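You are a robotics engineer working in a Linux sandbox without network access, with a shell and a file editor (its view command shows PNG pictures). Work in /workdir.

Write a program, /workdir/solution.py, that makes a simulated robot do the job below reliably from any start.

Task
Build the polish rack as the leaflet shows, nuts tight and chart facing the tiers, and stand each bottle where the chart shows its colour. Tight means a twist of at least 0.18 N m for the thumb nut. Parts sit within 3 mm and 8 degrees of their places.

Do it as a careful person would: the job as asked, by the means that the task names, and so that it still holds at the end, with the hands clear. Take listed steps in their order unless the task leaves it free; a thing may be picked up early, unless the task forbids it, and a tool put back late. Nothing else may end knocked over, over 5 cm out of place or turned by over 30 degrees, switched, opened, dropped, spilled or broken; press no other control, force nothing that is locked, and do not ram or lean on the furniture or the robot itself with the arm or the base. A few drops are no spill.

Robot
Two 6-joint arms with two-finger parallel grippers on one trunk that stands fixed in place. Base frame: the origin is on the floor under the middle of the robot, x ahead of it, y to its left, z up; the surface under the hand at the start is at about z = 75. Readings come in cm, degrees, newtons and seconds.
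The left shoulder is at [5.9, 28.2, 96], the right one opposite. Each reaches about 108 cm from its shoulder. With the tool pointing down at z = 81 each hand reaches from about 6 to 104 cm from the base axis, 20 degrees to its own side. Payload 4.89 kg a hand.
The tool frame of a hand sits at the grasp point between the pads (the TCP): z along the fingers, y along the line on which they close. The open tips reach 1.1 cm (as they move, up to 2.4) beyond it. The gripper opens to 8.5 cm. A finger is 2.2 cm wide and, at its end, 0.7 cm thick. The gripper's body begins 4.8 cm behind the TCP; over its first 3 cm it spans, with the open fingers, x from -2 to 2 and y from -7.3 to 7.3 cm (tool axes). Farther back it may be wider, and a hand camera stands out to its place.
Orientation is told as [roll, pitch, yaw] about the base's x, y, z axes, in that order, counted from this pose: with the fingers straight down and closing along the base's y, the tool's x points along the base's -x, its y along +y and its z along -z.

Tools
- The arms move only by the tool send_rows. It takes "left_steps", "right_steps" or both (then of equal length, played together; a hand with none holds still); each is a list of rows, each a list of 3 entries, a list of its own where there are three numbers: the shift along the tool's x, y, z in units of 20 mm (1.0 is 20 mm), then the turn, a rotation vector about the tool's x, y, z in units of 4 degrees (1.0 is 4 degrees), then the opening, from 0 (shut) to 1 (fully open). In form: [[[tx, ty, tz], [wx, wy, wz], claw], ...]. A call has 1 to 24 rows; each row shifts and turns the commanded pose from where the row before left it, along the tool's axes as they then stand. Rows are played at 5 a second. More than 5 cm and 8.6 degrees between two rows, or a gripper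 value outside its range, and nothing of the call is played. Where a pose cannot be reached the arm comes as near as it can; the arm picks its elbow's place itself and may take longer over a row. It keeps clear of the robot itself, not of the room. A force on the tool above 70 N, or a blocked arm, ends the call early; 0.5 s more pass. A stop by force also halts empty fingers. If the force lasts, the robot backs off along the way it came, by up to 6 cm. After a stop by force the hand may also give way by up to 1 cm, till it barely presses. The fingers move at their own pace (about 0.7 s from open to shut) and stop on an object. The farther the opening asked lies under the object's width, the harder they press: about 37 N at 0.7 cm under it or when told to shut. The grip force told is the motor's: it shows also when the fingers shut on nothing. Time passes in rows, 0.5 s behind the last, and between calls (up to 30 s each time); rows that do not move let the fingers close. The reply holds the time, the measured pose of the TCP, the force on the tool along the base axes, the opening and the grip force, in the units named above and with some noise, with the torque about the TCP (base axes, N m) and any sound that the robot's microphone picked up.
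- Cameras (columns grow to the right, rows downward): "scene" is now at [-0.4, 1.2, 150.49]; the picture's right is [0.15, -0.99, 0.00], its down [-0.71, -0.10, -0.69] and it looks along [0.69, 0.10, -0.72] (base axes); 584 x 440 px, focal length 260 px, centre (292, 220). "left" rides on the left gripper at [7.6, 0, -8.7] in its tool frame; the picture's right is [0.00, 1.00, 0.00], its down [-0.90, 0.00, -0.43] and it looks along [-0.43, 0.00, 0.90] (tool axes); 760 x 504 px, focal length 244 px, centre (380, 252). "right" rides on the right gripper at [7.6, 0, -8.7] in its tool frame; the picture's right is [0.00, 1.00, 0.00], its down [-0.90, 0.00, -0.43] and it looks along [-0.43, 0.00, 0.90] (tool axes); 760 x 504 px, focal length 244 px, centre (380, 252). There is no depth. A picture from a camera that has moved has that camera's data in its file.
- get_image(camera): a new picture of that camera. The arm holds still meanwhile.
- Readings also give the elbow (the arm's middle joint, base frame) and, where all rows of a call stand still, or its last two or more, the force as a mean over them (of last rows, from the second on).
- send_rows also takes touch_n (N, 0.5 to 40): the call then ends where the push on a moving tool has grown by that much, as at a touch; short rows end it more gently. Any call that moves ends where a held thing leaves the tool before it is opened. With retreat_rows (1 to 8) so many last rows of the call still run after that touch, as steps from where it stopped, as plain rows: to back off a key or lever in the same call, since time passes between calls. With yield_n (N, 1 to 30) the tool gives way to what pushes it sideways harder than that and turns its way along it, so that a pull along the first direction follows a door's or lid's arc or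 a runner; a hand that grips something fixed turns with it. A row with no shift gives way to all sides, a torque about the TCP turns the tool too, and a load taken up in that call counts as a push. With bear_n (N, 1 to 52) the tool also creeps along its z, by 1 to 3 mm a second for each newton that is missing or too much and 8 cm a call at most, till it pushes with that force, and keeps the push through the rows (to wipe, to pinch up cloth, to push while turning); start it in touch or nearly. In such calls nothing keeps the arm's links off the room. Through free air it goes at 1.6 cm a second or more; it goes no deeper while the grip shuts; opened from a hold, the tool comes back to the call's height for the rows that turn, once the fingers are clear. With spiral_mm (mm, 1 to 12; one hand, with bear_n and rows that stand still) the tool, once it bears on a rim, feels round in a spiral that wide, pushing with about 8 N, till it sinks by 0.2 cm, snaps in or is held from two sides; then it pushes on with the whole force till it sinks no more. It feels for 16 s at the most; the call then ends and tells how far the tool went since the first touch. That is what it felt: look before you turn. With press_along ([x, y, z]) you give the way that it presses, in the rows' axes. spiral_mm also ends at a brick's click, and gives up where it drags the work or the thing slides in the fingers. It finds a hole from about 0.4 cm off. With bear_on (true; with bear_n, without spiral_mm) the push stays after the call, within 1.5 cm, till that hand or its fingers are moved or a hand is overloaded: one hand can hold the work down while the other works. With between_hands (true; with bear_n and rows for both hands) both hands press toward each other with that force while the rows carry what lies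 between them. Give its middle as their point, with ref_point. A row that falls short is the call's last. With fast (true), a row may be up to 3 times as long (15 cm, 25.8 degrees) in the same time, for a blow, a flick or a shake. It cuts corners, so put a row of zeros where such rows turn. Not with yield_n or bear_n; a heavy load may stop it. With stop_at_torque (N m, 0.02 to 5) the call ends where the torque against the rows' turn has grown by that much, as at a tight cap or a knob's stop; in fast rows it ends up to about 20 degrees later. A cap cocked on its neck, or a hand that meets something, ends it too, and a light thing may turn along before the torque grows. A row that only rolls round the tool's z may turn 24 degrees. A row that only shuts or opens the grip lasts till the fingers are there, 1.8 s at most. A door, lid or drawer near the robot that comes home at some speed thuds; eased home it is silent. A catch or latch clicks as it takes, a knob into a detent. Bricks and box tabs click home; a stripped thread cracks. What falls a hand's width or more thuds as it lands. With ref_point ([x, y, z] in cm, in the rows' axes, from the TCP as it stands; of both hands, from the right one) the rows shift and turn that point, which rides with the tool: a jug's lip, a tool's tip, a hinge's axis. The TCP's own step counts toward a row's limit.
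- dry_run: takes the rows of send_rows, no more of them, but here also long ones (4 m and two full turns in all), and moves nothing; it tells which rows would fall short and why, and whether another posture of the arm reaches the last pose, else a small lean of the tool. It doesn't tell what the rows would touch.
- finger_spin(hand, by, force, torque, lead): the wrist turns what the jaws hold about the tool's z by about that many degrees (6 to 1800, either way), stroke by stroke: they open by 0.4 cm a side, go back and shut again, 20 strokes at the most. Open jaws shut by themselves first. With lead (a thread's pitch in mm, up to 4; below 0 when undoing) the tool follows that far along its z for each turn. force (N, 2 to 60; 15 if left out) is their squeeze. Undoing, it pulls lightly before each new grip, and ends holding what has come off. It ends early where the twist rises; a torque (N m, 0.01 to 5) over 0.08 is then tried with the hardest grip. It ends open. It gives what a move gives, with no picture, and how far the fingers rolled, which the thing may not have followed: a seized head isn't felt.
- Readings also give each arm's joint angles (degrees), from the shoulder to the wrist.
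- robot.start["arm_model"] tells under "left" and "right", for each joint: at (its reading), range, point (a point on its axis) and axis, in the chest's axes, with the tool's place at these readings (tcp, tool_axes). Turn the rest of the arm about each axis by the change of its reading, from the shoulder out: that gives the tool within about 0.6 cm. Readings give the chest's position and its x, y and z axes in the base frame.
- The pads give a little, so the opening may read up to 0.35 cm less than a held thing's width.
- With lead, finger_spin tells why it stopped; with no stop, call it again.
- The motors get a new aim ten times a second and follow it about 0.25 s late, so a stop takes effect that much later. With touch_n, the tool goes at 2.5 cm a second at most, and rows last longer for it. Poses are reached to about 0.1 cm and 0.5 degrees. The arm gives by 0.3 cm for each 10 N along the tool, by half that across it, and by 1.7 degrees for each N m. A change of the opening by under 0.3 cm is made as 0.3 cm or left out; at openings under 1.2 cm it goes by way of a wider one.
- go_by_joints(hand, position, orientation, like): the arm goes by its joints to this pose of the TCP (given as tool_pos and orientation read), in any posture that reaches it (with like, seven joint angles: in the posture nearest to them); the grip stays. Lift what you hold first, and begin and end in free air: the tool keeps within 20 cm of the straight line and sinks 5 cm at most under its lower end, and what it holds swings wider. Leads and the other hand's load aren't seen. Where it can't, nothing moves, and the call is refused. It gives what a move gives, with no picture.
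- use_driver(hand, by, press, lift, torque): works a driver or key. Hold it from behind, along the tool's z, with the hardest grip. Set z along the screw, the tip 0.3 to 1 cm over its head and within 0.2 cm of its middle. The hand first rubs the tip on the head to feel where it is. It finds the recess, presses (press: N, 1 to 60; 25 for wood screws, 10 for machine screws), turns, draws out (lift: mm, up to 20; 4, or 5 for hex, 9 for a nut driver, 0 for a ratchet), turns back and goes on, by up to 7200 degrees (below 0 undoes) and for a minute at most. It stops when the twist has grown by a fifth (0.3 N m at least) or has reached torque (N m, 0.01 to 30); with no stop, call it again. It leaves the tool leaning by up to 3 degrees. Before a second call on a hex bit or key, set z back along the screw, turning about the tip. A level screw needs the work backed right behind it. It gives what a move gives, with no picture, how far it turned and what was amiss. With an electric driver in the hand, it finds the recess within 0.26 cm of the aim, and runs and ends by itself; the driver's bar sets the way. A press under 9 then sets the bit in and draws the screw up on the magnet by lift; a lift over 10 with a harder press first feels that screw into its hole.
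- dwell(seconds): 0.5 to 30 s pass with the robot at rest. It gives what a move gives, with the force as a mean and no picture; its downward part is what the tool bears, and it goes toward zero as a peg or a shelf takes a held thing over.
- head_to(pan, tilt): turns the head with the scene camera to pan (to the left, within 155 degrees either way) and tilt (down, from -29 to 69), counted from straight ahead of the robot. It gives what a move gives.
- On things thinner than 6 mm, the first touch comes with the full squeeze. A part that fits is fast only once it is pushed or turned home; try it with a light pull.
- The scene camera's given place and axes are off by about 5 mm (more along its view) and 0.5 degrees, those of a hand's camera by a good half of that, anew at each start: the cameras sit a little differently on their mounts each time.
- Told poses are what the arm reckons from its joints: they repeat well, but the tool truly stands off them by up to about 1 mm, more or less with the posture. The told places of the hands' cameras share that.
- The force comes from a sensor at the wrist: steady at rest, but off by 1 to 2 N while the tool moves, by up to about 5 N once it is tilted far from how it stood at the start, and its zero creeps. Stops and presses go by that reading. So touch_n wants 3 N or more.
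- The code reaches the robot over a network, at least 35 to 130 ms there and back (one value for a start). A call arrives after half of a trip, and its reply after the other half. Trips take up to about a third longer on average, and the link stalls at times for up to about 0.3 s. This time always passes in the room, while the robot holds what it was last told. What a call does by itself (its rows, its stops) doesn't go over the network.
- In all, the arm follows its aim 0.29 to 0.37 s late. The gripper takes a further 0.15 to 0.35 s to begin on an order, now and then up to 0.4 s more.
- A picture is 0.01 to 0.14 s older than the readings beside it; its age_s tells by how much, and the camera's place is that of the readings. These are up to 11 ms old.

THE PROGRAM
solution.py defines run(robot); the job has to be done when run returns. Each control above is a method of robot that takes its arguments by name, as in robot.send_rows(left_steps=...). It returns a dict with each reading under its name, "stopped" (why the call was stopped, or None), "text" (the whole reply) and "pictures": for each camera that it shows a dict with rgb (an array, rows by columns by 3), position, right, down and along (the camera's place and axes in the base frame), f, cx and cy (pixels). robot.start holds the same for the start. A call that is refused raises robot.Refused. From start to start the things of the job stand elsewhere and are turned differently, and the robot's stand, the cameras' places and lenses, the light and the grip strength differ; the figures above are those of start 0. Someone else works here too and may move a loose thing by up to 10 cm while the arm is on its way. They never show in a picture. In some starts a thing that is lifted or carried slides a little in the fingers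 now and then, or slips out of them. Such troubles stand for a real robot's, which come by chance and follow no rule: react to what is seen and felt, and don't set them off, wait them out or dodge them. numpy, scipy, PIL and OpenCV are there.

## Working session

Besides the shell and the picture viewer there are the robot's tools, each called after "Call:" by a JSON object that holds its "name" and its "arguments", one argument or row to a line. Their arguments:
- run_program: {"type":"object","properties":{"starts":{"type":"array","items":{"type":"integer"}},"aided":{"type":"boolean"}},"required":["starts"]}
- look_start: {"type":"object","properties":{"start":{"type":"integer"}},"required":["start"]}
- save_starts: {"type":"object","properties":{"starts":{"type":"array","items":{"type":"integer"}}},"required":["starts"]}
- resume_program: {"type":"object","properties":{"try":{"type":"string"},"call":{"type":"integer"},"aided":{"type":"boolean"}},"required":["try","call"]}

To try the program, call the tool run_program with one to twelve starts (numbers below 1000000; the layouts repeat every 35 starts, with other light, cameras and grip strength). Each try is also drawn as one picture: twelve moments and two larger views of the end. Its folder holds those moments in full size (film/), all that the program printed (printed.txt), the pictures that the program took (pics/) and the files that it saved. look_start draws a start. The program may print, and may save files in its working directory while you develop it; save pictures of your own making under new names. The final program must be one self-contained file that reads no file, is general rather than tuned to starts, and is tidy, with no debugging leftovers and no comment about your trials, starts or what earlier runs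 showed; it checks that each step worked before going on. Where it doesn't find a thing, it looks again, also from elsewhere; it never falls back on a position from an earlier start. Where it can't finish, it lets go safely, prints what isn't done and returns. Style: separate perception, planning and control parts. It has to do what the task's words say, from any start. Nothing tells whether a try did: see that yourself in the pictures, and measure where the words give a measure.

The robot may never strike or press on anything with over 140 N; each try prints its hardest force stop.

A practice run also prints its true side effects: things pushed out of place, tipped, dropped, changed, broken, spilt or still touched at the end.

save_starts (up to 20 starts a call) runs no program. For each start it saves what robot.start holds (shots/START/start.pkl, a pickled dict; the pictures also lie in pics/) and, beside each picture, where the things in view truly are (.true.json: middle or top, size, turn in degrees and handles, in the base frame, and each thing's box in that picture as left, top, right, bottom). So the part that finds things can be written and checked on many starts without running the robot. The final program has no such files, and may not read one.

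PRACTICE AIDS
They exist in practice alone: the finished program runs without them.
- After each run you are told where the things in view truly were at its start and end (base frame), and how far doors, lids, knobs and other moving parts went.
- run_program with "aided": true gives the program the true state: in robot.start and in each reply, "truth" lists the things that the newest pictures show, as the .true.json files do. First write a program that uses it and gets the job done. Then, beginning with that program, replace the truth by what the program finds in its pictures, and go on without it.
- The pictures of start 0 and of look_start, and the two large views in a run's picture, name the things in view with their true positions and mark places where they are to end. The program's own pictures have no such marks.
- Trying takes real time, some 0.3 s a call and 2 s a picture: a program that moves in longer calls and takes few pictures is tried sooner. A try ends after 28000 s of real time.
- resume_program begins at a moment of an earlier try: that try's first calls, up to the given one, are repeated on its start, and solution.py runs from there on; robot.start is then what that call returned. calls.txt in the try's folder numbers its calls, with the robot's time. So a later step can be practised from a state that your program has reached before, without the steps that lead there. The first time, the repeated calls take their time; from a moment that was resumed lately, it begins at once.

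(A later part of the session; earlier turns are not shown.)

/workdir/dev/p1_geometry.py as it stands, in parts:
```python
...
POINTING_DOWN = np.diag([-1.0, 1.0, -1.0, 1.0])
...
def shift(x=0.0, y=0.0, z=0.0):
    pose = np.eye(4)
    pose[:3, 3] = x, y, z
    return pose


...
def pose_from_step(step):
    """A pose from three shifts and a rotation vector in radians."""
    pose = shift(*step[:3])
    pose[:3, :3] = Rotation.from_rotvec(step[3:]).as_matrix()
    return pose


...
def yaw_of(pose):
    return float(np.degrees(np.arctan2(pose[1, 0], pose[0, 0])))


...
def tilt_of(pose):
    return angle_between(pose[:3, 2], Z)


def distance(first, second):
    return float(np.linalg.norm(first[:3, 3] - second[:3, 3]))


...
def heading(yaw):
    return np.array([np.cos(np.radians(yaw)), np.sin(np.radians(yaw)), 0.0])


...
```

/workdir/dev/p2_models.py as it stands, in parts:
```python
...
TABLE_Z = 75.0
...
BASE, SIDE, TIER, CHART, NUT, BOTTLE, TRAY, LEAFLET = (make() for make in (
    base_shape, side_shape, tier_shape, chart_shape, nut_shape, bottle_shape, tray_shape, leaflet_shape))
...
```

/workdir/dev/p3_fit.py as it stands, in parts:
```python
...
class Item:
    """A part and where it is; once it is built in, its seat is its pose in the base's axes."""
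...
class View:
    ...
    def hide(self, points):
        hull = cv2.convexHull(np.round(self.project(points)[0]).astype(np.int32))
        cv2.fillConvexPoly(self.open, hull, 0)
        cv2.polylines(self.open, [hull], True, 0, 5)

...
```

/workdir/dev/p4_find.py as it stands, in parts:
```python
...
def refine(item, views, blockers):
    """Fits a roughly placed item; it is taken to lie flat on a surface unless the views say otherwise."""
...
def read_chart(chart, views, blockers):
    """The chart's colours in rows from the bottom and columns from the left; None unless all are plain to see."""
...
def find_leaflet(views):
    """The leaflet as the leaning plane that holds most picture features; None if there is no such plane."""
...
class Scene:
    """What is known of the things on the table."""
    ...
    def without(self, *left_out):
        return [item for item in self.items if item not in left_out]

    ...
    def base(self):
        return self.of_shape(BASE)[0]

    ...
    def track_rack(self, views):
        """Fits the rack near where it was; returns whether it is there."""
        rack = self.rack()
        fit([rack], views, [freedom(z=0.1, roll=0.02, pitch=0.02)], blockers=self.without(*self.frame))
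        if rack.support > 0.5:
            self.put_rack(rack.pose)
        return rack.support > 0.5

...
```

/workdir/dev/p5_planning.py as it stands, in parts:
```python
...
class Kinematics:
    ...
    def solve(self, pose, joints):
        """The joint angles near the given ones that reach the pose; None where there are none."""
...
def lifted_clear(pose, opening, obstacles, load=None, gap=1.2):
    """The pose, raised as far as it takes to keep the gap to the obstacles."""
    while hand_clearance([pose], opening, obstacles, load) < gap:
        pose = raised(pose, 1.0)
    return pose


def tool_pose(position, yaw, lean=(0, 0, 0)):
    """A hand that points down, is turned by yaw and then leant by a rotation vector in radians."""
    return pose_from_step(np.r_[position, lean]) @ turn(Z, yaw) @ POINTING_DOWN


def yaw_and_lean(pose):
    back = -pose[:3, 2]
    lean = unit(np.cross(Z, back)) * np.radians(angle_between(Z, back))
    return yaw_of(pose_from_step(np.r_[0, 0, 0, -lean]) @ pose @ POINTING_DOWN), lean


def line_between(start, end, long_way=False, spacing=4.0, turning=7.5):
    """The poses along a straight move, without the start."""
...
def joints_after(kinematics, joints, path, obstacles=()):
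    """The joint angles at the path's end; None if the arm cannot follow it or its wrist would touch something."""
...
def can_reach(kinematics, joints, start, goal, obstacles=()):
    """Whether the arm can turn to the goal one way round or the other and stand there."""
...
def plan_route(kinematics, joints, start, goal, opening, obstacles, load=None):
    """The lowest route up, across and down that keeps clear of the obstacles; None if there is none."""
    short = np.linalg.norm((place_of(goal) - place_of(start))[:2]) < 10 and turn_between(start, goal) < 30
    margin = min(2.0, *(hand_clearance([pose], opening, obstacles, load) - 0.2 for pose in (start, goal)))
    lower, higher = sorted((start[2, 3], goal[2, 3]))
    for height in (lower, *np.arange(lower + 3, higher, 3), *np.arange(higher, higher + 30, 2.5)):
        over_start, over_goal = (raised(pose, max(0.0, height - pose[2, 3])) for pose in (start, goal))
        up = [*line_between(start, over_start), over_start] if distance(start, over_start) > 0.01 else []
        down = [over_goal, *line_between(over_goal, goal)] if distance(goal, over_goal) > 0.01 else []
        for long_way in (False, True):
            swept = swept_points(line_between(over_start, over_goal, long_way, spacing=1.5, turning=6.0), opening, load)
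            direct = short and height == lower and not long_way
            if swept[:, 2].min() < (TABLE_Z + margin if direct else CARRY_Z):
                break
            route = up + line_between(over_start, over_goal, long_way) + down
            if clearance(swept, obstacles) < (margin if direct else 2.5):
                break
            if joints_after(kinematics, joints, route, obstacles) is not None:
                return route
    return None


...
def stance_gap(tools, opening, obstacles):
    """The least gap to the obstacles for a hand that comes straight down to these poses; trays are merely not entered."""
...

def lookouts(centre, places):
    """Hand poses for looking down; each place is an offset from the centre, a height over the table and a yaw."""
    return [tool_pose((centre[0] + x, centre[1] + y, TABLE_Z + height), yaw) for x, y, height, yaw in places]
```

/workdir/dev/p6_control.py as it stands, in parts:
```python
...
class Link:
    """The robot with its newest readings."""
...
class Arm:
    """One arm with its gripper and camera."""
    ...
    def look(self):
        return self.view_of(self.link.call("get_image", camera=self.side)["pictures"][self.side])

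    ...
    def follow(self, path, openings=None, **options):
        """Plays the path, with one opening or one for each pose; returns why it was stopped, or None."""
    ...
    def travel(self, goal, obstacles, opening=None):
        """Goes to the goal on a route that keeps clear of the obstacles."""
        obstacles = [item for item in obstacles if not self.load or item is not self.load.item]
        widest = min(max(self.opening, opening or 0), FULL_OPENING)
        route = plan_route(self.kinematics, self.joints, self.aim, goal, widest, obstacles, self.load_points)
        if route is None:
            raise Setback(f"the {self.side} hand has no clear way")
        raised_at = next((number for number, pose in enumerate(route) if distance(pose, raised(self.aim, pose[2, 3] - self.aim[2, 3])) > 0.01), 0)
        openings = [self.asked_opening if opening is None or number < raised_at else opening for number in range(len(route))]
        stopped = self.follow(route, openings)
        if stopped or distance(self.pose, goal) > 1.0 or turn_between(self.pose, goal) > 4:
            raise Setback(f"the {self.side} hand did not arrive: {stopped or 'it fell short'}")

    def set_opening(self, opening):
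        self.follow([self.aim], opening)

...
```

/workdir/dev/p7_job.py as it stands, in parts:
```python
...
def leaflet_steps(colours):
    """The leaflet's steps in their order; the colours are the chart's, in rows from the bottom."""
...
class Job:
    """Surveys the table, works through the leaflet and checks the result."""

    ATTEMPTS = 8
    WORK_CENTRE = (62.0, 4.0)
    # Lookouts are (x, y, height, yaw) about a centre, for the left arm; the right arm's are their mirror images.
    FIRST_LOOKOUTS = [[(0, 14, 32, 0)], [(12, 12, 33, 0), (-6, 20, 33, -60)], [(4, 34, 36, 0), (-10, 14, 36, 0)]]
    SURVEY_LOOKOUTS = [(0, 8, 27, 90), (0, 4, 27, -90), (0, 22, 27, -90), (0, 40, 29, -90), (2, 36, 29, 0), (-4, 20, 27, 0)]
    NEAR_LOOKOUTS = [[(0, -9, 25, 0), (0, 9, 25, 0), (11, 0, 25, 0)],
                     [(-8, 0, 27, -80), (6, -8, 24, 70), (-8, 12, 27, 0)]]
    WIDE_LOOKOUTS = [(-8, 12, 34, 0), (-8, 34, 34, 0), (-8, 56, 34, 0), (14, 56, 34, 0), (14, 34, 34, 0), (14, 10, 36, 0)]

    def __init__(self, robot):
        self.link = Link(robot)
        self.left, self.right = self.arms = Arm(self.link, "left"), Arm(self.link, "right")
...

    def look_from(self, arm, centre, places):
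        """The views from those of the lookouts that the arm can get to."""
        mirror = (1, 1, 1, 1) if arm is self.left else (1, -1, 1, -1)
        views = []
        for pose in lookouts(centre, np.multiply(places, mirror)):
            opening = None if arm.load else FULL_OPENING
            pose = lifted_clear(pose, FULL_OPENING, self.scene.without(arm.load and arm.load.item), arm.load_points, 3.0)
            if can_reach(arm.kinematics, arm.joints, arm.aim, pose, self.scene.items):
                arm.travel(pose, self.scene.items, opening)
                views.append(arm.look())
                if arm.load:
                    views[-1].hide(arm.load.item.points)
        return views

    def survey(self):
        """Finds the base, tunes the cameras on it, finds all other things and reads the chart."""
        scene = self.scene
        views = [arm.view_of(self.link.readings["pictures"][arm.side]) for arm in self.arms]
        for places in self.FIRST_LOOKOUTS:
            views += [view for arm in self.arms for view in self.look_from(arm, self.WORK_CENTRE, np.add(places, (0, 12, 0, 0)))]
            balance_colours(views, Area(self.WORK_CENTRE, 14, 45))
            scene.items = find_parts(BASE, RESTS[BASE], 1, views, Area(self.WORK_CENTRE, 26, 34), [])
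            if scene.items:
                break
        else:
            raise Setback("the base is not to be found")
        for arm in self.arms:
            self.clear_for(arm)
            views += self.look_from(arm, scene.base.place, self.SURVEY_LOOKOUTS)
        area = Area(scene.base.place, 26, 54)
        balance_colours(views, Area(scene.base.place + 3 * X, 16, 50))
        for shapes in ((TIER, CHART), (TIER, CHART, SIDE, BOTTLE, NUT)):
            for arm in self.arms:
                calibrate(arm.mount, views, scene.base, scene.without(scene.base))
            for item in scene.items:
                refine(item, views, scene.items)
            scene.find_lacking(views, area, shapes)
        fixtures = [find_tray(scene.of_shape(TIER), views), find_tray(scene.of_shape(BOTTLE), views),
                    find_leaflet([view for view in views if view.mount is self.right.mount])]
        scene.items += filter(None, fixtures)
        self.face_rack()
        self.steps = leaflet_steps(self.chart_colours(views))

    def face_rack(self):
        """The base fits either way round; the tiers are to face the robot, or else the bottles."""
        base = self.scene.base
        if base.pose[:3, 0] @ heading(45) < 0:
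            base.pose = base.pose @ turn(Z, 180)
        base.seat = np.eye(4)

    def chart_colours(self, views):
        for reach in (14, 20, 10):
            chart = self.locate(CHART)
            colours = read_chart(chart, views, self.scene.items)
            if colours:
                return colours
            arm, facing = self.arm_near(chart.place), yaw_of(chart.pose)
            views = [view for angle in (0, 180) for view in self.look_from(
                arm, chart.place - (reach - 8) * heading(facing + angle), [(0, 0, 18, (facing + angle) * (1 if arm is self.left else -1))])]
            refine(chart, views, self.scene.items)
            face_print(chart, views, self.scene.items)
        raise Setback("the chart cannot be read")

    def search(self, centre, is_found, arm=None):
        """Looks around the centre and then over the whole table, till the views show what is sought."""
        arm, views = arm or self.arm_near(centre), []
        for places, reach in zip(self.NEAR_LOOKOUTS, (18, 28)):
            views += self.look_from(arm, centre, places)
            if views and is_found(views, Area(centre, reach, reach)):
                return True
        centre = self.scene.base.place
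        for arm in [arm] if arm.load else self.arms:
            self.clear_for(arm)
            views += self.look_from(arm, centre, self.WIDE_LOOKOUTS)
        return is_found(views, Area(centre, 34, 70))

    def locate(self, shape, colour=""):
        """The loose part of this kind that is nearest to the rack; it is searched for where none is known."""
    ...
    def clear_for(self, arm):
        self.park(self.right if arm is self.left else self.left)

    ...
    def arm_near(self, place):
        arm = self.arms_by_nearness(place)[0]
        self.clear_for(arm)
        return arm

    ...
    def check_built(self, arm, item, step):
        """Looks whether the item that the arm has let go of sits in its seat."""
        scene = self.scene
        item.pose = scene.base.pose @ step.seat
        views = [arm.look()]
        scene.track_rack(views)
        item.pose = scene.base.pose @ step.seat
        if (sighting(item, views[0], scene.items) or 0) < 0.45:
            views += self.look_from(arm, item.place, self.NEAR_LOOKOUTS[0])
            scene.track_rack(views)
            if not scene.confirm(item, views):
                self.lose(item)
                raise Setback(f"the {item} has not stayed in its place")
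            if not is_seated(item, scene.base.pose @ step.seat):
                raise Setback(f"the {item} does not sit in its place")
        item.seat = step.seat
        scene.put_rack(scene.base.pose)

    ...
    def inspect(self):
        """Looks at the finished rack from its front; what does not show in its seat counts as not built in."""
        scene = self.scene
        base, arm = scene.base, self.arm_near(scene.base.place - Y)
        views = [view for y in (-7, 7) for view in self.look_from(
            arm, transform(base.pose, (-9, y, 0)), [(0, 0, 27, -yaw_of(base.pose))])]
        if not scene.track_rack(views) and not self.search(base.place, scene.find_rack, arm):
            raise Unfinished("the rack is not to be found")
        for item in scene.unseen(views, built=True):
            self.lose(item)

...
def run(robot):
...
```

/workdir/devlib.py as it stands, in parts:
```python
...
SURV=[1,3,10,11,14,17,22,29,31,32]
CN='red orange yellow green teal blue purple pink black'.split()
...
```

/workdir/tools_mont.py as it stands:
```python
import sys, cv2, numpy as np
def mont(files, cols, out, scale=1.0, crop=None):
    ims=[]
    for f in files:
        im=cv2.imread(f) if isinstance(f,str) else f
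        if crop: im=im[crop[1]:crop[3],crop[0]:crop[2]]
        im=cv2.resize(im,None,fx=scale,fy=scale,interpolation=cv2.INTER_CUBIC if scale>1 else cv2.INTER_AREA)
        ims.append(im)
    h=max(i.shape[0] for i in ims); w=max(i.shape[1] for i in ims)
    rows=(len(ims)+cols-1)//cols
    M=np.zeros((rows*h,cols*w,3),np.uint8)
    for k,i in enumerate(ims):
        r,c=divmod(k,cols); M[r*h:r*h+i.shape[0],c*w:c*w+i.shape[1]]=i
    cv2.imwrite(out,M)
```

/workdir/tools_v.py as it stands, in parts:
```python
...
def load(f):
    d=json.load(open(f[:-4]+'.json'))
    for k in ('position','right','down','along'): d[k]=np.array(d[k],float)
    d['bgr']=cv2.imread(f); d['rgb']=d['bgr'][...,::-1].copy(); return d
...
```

```bash
cd /workdir && python3 - <<'EOF'
s=open('dev/p5_planning.py').read()
s=s.replace('''    """The lowest route up, across and down that keeps clear of the obstacles; None if there is none."""''','''    """The lowest route that keeps clear of the obstacles, as its way up and the rest; None if there is none."""''')
s=s.replace('''            route = up + line_between(over_start, over_goal, long_way) + down
''','''            rest = line_between(over_start, over_goal, long_way) + down
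''')
s=s.replace('''            if joints_after(kinematics, joints, route, obstacles) is not None:
                return route
''','''            if joints_after(kinematics, joints, up + rest, obstacles) is not None:
                return up, rest
''')
a=s.index('def lookouts(')
s=s[:a]+'''def lookouts(centre, places, side="left"):
    """Hand poses for looking down from places (x, y, height, yaw) about a centre; mirrored for the right hand."""
    sign = 1 if side == "left" else -1
    return [tool_pose((centre[0] + x, centre[1] + sign * y, TABLE_Z + height), sign * yaw) for x, y, height, yaw in places]


'''
open('dev/p5_planning.py','w').write(s)

s=open('dev/p6_control.py').read()
a=s.index("        raised_at = next("); b=s.index("        if stopped or distance(self.pose, goal) > 1.0")
s=s[:a]+'''        up, rest = route
        stopped = self.follow(up + rest, [self.asked_opening] * len(up) + [opening or self.asked_opening] * len(rest))
'''+s[b:]
s=s.replace('''did not arrive: {stopped or 'it fell short'}")
''','''did not arrive: {stopped or 'it fell short'}")
        if opening and abs(self.opening - opening) > 0.3:
            self.set_opening(opening)
''')
open('dev/p6_control.py','w').write(s)

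s=open('dev/p7_job.py').read()
s=s.replace("[[(0, 14, 32, 0)], [(12, 12, 33, 0), (-6, 20, 33, -60)], [(4, 34, 36, 0), (-10, 14, 36, 0)]]","[[(2, 24, 33, 0)], [(14, 22, 34, 0), (-6, 30, 33, -60)], [(4, 46, 36, 0), (-10, 22, 36, 0)]]")
a=s.index("    def look_from("); b=s.index("    def survey(")
s=s[:a]+'''    def look_from(self, arm, poses):
        """The views from those of the poses that the arm can get to."""
        obstacles, views = self.scene.without(arm.load and arm.load.item), []
        for pose in poses:
            pose = lifted_clear(pose, arm.opening, obstacles, arm.load_points, gap=3.0)
            if can_reach(arm.kinematics, arm.joints, arm.aim, pose, obstacles):
                arm.travel(pose, obstacles)
                views.append(arm.look())
                if arm.load:
                    views[-1].hide(arm.load.item.points)
        return views

    def look_around(self, arm, centre, places):
        return self.look_from(arm, lookouts(centre, places, arm.side))

'''+s[b:]
s=s.replace("self.look_from(arm, self.WORK_CENTRE, np.add(places, (0, 12, 0, 0)))","self.look_around(arm, self.WORK_CENTRE, places)")
s=s.replace("self.look_from(arm, scene.base.place, self.SURVEY_LOOKOUTS)","self.look_around(arm, scene.base.place, self.SURVEY_LOOKOUTS)")
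s=s.replace("self.look_from(arm, centre, places)","self.look_around(arm, centre, places)")
s=s.replace("self.look_from(arm, centre, self.WIDE_LOOKOUTS)","self.look_around(arm, centre, self.WIDE_LOOKOUTS)")
s=s.replace("self.look_from(arm, item.place, self.NEAR_LOOKOUTS[0])","self.look_around(arm, item.place, self.NEAR_LOOKOUTS[0])")
a=s.index("        for reach in (14, 20, 10):"); b=s.index("            refine(chart, views, self.scene.items)\n            face_print")
s=s[:a]+'''        for reach in (7, 12, 4):
            chart = self.locate(CHART)
            colours = read_chart(chart, views, self.scene.items)
            if colours:
                return colours
            yaws = yaw_of(chart.pose) + np.array([0, 180])
            views = self.look_from(self.arm_near(chart.place), [tool_pose(chart.place + 20 * Z - reach * heading(yaw), yaw) for yaw in yaws])
'''+s[b:]
a=s.index("        base, arm = scene.base, self.arm_near(scene.base.place - Y)"); b=s.index("        if not scene.track_rack(views) and not self.search(base.place")
s=s[:a]+'''        base, arm = scene.base, self.arm_near(scene.base.place)
        views = self.look_from(arm, [base.pose @ shift(-3, y, 28) @ POINTING_DOWN for y in (-7, 7)])
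'''+s[b:]
open('dev/p7_job.py','w').write(s)
EOF
cat >> tmp/t6.py <<'EOF'
    lf=find_leaflet([v for v in V if v.side=='right'])
    pickle.dump([(i.shape.name,i.pose,i.colour) for i in [*K,*tr,lf] if i],open(f'/workdir/tmp/scene{n}.pkl','wb'))
EOF
export OMP_NUM_THREADS=1; (python3 tmp/t6.py 1 3 10 11 14 > tmp/a.txt 2>&1 & python3 tmp/t6.py 17 22 29 31 32 > tmp/b.txt 2>&1; wait); cat tmp/a.txt tmp/b.txt | cut -c1-200
cat > tmp/fake.py <<'EOF'
exec(open('/workdir/devlib.py').read())
import types
SH={s.name:s for s in (BASE,SIDE,TIER,CHART,NUT,BOTTLE,TRAY,LEAFLET)}
class Fake:
    class Refused(Exception): pass
    def __init__(s,n):
        s.start=pickle.load(open(f'/workdir/shots/{n}/start.pkl','rb')); s.t=0; s.calls=0; s.pics=0; s.width=None; s.strokes=0; s.tw=0
        s.arms={k:Arm(Link(s),k) for k in ('left','right')}; s.P={k:a.pose for k,a in s.arms.items()}; s.J={k:a.joints for k,a in s.arms.items()}; s.O={'left':8.5,'right':8.5}
    def get_image(s,camera): s.pics+=1; s.t+=0.1; return {'pictures':{camera:None}}
    def send_rows(s,**kw):
        k='left' if 'left_steps' in kw else 'right'; rows=kw[k+'_steps']; assert 1<=len(rows)<=24; s.calls+=1; stopped=None; s.t+=0.6
        for t,w,o in rows:
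            t=np.array(t)*2; w=np.array(w)*4
            assert np.linalg.norm(t)<=5 and (np.linalg.norm(w)<=8.6 or (np.abs(w[:2]).max()<1e-3 and abs(w[2])<=24 and np.abs(t[:2]).max()<1e-3)),(t,w)
            assert 0<=o<=1
            s.P[k]=s.P[k]@pose_from_step(np.r_[t,np.radians(w)]); j=s.arms[k].kinematics.solve(s.P[k],s.J[k])
            if j is None: print('  IK FAIL',k,s.P[k][:3,3])
            else: s.J[k]=j
            s.t+=max(0.2,np.linalg.norm(t)/2.5*('touch_n' in kw))+0.6*(abs(o*8.5-s.O[k])>0.01 and not t.any() and np.abs(w).max()<1e-3); s.O[k]=o*8.5
        if 'stop_at_torque' in kw:
            s.strokes+=1; s.tw=0
            if s.strokes%26==0: stopped='torque'; s.tw=1e-9
        elif s.tw and len(rows)==3: s.tw+=0.08
        R=(s.P[k]@POINTING_DOWN)[:3,:3]; ja=np.array(s.start[k+'_joint angles'],float); ja[s.arms[k].kinematics.moving]=s.J[k]
        return {'stopped':stopped,k+'_tool_pos':s.P[k][:3,3],k+'_orientation':Rotation.from_matrix(R).as_euler('xyz',degrees=True),k+'_joint angles':ja,k+'_gripper_width':max(s.O[k],s.width or 0),k+'_ft_torque':[0,0,s.tw]}
Arm.view_of=lambda self,p: types.SimpleNamespace(tool=self.pose,hide=lambda p:0)
Scene.confirm=lambda *a:True; Scene.unseen=lambda *a,**k:[]; Scene.track_rack=lambda *a:True
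def fit_held(item,*a): item.support=1
sighting=lambda *a:1
_take=Arm.take
def take(self,item,grasp): self.link.robot.width=grasp.width; _take(self,item,grasp)
Arm.take=take
_plan=Job.plan
def plan(self,item,goals,gap,swing=0):
    t=time.time(); r=_plan(self,item,goals,gap,swing); obs=self.scene.without(item)
    if r:
        a,T=r; o=[]
        for p in (T.start,T.goal):
            tool=p@T.grasp.tool; y,l=yaw_and_lean(tool); o.append(f'yaw {y:.0f} lean {np.degrees(np.linalg.norm(l)):.0f} gap {stance_gap([tool],T.grasp.opening,obs):.1f}')
        if VERB or T.grasp.cost>0.35 or len(goals)>1: print(f'  {item} tilt {tilt_of(item.pose):.0f} {"ASIDE " if len(goals)>1 else ""}{a.side} c={T.grasp.cost:.1f} w={T.grasp.width:.1f}',o,f'{time.time()-t:.1f}s')
    else: print(f'  {item} NO PLAN gap {gap} goals {len(goals)} {time.time()-t:.1f}s')
    return r
Job.plan=plan
VERB='-v' in sys.argv
for n in [int(a) for a in sys.argv[1:] if a!='-v'] or SURV:
    def survey(self):
        self.scene.items=[Item(SH[a],p,c) for a,p,c in pickle.load(open(f'/workdir/tmp/scene{n}.pkl','rb'))]
        for arm in self.arms:
            self.clear_for(arm); assert len(self.look_around(arm,self.scene.base.place,self.SURVEY_LOOKOUTS))==6
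        self.face_rack(); self.steps=leaflet_steps([CN[:3],CN[3:6],CN[6:]])
    Job.survey=survey
    print('layout',n); t0=time.time(); f=Fake(n); run(f); print(f'  robot {f.t:.0f}s calls {f.calls} pics {f.pics} cpu {time.time()-t0:.0f}s',flush=True)
EOF
python3 tmp/fake.py -v 1
```

```text
1 [2, 1, 10, 2, 16, 6] 18 [] ['nut 0.55']
    ['side e=0.20 0/0', 'yellow bottle e=0.23 57/55', 'blue bottle e=0.23 93/92', 'purple bottle e=0.20 76/75'] True [([-69.2, 1.3], 93), ([-12.3, 0.1], 90)]
3 [2, 1, 9, 2, 17, 5] 18 [] []
    ['purple bottle e=0.07 94/92'] True [([-69.3, -1.6], 90), ([-12.3, 0.0], 90)]
10 [2, 1, 10, 2, 16, 6] 18 [] ['nut 0.57']
    ['purple bottle e=0.21 46/46'] True [([-69.1, -1.2], 87), ([-15.9, -0.1], 90)]
11 [2, 1, 10, 2, 17, 5] 18 [] ['orange bottle 0.52', 'blue bottle 0.60']
    [] True [([-70.3, 1.4], 87), ([-12.3, 0.1], 90)]
14 [2, 1, 9, 2, 18, 6] 18 [] ['yellow bottle 0.58']
    ['chart e=0.21 0/0', 'yellow bottle e=0.21 47/46', 'green bottle e=0.20 0/0'] True [([-68.8, -3.4], 93), ([-12.4, -0.0], 90)]
17 [2, 1, 10, 2, 15, 6] 18 [] ['nut 0.54']
    [] True [([-68.8, -4.8], 93), ([-12.2, 0.1], 90)]
22 [2, 1, 10, 1, 17, 5] 18 [] ['nut 0.55']
    ['side e=0.20 0/0'] True [([-73.3, 7.2], 80), ([-12.3, -0.1], 89)]
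29 [2, 1, 10, 1, 17, 5] 18 [] ['nut 0.54']
    [] True [([-70.2, -0.8], 90), ([-12.3, -0.0], 90)]
31 [2, 1, 10, 2, 18, 5] 18 [] ['nut 0.53']
    [] True [([-76.1, -1.7], 84), ([-12.3, 0.0], 90)]
32 [2, 0, 10, 2, 18, 6] 18 [] []
    [] True [([-69.2, -1.7], 96), ([-12.2, 0.1], 90)]
layout 1
  purple bottle tilt 76 ASIDE right c=0.6 w=1.6 ['yaw 89 lean 31 gap 0.4', 'yaw 0 lean 45 gap 2.0'] 0.4s
  side tilt 0 left c=0.0 w=1.2 ['yaw 3 lean 0 gap 0.5', 'yaw 88 lean 0 gap 2.0'] 0.0s
  side tilt 0 left c=0.0 w=1.2 ['yaw 3 lean 0 gap 2.0', 'yaw 88 lean 0 gap 2.0'] 0.0s
  tier NO PLAN gap 0.2 goals 1 0.0s
  tier tilt 24 left c=0.0 w=4.2 ['yaw 2 lean 24 gap -0.1', 'yaw -2 lean 0 gap 2.0'] 0.0s
  tier tilt 0 left c=0.0 w=4.2 ['yaw 2 lean 0 gap 0.9', 'yaw -2 lean 0 gap 1.9'] 0.0s
  tier tilt 0 left c=0.0 w=4.2 ['yaw 1 lean 0 gap 2.0', 'yaw -2 lean 0 gap 1.9'] 0.0s
  chart tilt 0 right c=0.0 w=0.6 ['yaw -0 lean 0 gap 2.0', 'yaw 178 lean 0 gap 2.0'] 0.0s
  nut tilt 0 right c=0.0 w=2.6 ['yaw -30 lean 0 gap 1.6', 'yaw -2 lean 0 gap 1.1'] 0.4s
  nut tilt 0 right c=0.0 w=2.6 ['yaw 30 lean 0 gap 2.0', 'yaw -2 lean 0 gap 1.1'] 0.3s
  black bottle tilt 0 right c=0.0 w=1.6 ['yaw -0 lean 12 gap 2.0', 'yaw 88 lean 12 gap 1.3'] 0.2s
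  pink bottle tilt 0 right c=0.0 w=1.6 ['yaw 0 lean 12 gap 2.0', 'yaw 88 lean 12 gap 0.8'] 0.3s
  purple bottle tilt 0 right c=0.0 w=1.6 ['yaw 0 lean 12 gap 2.0', 'yaw 88 lean 12 gap 0.8'] 0.4s
  blue bottle tilt 93 right c=0.6 w=1.6 ['yaw 157 lean 48 gap 2.0', 'yaw 73 lean 45 gap 1.7'] 0.3s
  teal bottle tilt 0 right c=0.0 w=1.6 ['yaw -0 lean 12 gap 2.0', 'yaw 88 lean 12 gap 0.8'] 0.4s
  green bottle tilt 0 right c=0.0 w=1.6 ['yaw -0 lean 12 gap 2.0', 'yaw 88 lean 12 gap 0.8'] 0.4s
  yellow bottle tilt 57 right c=0.8 w=1.6 ['yaw -0 lean 3 gap 0.3', 'yaw 88 lean 60 gap 2.0'] 1.0s
  orange bottle tilt 0 right c=0.0 w=1.6 ['yaw -0 lean 12 gap 2.0', 'yaw 88 lean 12 gap 0.8'] 0.5s
  red bottle tilt 0 right c=0.0 w=1.6 ['yaw -0 lean 12 gap 2.0', 'yaw 88 lean 12 gap 0.8'] 0.4s
The rack is built and all bottles stand in their places.
  robot 774s calls 343 pics 85 cpu 9s
```

```bash
cd /workdir && ls -la . dev tmp && cat build.sh && wc -l dev/p*.py
```

```text
.:
total 164
drwxr-xr-x  9 agent agent   4096 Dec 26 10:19 .
drwxr-xr-x 22 root  root    4096 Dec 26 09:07 ..
drwxr-xr-x  2 agent agent   4096 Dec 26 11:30 __pycache__
-rwxr-xr-x  1 agent agent    261 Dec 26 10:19 build.sh
drwxr-xr-x  2 agent agent   4096 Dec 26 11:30 dev
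-rw-r--r--  1 agent agent   4767 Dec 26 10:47 devlib.py
drwxr-xr-x  2 agent agent   4096 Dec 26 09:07 pics
drwxr-xr-x 21 agent agent   4096 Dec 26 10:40 runs
drwxr-xr-x 37 agent agent   4096 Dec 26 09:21 shots
-rw-r--r--  1 agent agent 100674 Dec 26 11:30 solution.py
drwxr-xr-x  3 agent agent   4096 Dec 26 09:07 start0
drwxr-xr-x  2 agent agent   4096 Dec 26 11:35 tmp
-rw-r--r--  1 agent agent   2436 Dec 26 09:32 tools_ba.py
-rw-r--r--  1 agent agent    620 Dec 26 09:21 tools_mont.py
-rw-r--r--  1 agent agent   1463 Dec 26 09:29 tools_v.py

dev:
total 172
drwxr-xr-x 2 agent agent  4096 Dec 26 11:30 .
drwxr-xr-x 9 agent agent  4096 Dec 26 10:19 ..
-rw-r--r-- 1 agent agent  1374 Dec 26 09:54 armmodel.py
-rw-r--r-- 1 agent agent  1030 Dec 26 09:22 e1.py
-rw-r--r-- 1 agent agent  1162 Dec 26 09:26 e2.py
-rw-r--r-- 1 agent agent   968 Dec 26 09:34 e3.py
-rw-r--r-- 1 agent agent  4661 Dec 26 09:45 e4.py
-rw-r--r-- 1 agent agent  3909 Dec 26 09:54 e5.py
-rw-r--r-- 1 agent agent  1641 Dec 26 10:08 e6.py
-rw-r--r-- 1 agent agent  1918 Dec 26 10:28 e7.py
-rw-r--r-- 1 agent agent   820 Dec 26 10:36 e8.py
-rw-r--r-- 1 agent agent  1089 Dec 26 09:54 ecommon.py
-rw-r--r-- 1 agent agent  2709 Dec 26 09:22 lib0.py
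-rw-r--r-- 1 agent agent  3112 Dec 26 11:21 p1_geometry.py
-rw-r--r-- 1 agent agent 13288 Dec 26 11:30 p2_models.py
-rw-r--r-- 1 agent agent 14147 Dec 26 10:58 p3_fit.py
-rw-r--r-- 1 agent agent 28353 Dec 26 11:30 p4_find.py
-rw-r--r-- 1 agent agent 12898 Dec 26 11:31 p5_planning.py
-rw-r--r-- 1 agent agent 10095 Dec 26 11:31 p6_control.py
-rw-r--r-- 1 agent agent 18559 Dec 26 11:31 p7_job.py
-rw-r--r-- 1 agent agent  1525 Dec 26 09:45 tape.py

tmp:
total 4704
drwxr-xr-x 2 agent agent    4096 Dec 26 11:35 .
drwxr-xr-x 9 agent agent    4096 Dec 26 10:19 ..
-rw-r--r-- 1 agent agent 1767958 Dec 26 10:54 a.png
-rw-r--r-- 1 agent agent     747 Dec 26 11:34 a.txt
-rw-r--r-- 1 agent agent     493 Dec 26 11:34 b.txt
-rw-r--r-- 1 agent agent    3531 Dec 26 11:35 fake.py
-rw-r--r-- 1 agent agent     176 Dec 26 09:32 he0_left.npy
-rw-r--r-- 1 agent agent     176 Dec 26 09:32 he0_right.npy
-rw-r--r-- 1 agent agent 1090889 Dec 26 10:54 l1.png
-rw-r--r-- 1 agent agent 1021263 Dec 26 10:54 l32.png
-rw-r--r-- 1 agent agent  812775 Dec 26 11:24 m.png
-rw-r--r-- 1 agent agent     773 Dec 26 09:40 m1.py
-rw-r--r-- 1 agent agent    1915 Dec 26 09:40 m2.py
-rw-r--r-- 1 agent agent    1083 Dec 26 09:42 m3.py
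-rw-r--r-- 1 agent agent    3706 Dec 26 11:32 scene1.pkl
-rw-r--r-- 1 agent agent    3706 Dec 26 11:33 scene10.pkl
-rw-r--r-- 1 agent agent    3706 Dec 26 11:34 scene11.pkl
-rw-r--r-- 1 agent agent    3706 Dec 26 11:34 scene14.pkl
-rw-r--r-- 1 agent agent    3706 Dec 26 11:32 scene17.pkl
-rw-r--r-- 1 agent agent    3706 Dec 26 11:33 scene22.pkl
-rw-r--r-- 1 agent agent    3706 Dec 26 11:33 scene29.pkl
-rw-r--r-- 1 agent agent    3706 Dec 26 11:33 scene3.pkl
-rw-r--r-- 1 agent agent    3706 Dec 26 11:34 scene31.pkl
-rw-r--r-- 1 agent agent    3706 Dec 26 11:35 scene32.pkl
-rw-r--r-- 1 agent agent    1088 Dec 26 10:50 t1.py
-rw-r--r-- 1 agent agent    2734 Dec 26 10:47 t2.py
-rw-r--r-- 1 agent agent     597 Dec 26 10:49 t3.py
-rw-r--r-- 1 agent agent     796 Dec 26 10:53 t4.py
-rw-r--r-- 1 agent agent    2192 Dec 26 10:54 t5.py
-rw-r--r-- 1 agent agent    1850 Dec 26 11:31 t6.py
-rw-r--r-- 1 agent agent     670 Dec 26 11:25 t7.py
-rw-r--r-- 1 agent agent     948 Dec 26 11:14 t8.py
#!/bin/bash
# usage: build.sh [extra dev files...]   (none: the final program)
cd /workdir
if [ $# -eq 0 ]; then cat dev/p[0-9]*.py > solution.py; else cat dev/p[0-9]*.py "$@" dev/tape.py > solution.py; fi
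python3 -m py_compile solution.py && wc -l solution.py
   119 dev/p1_geometry.py
   292 dev/p2_models.py
   289 dev/p3_fit.py
   544 dev/p4_find.py
   256 dev/p5_planning.py
   228 dev/p6_control.py
   412 dev/p7_job.py
  2140 total
```

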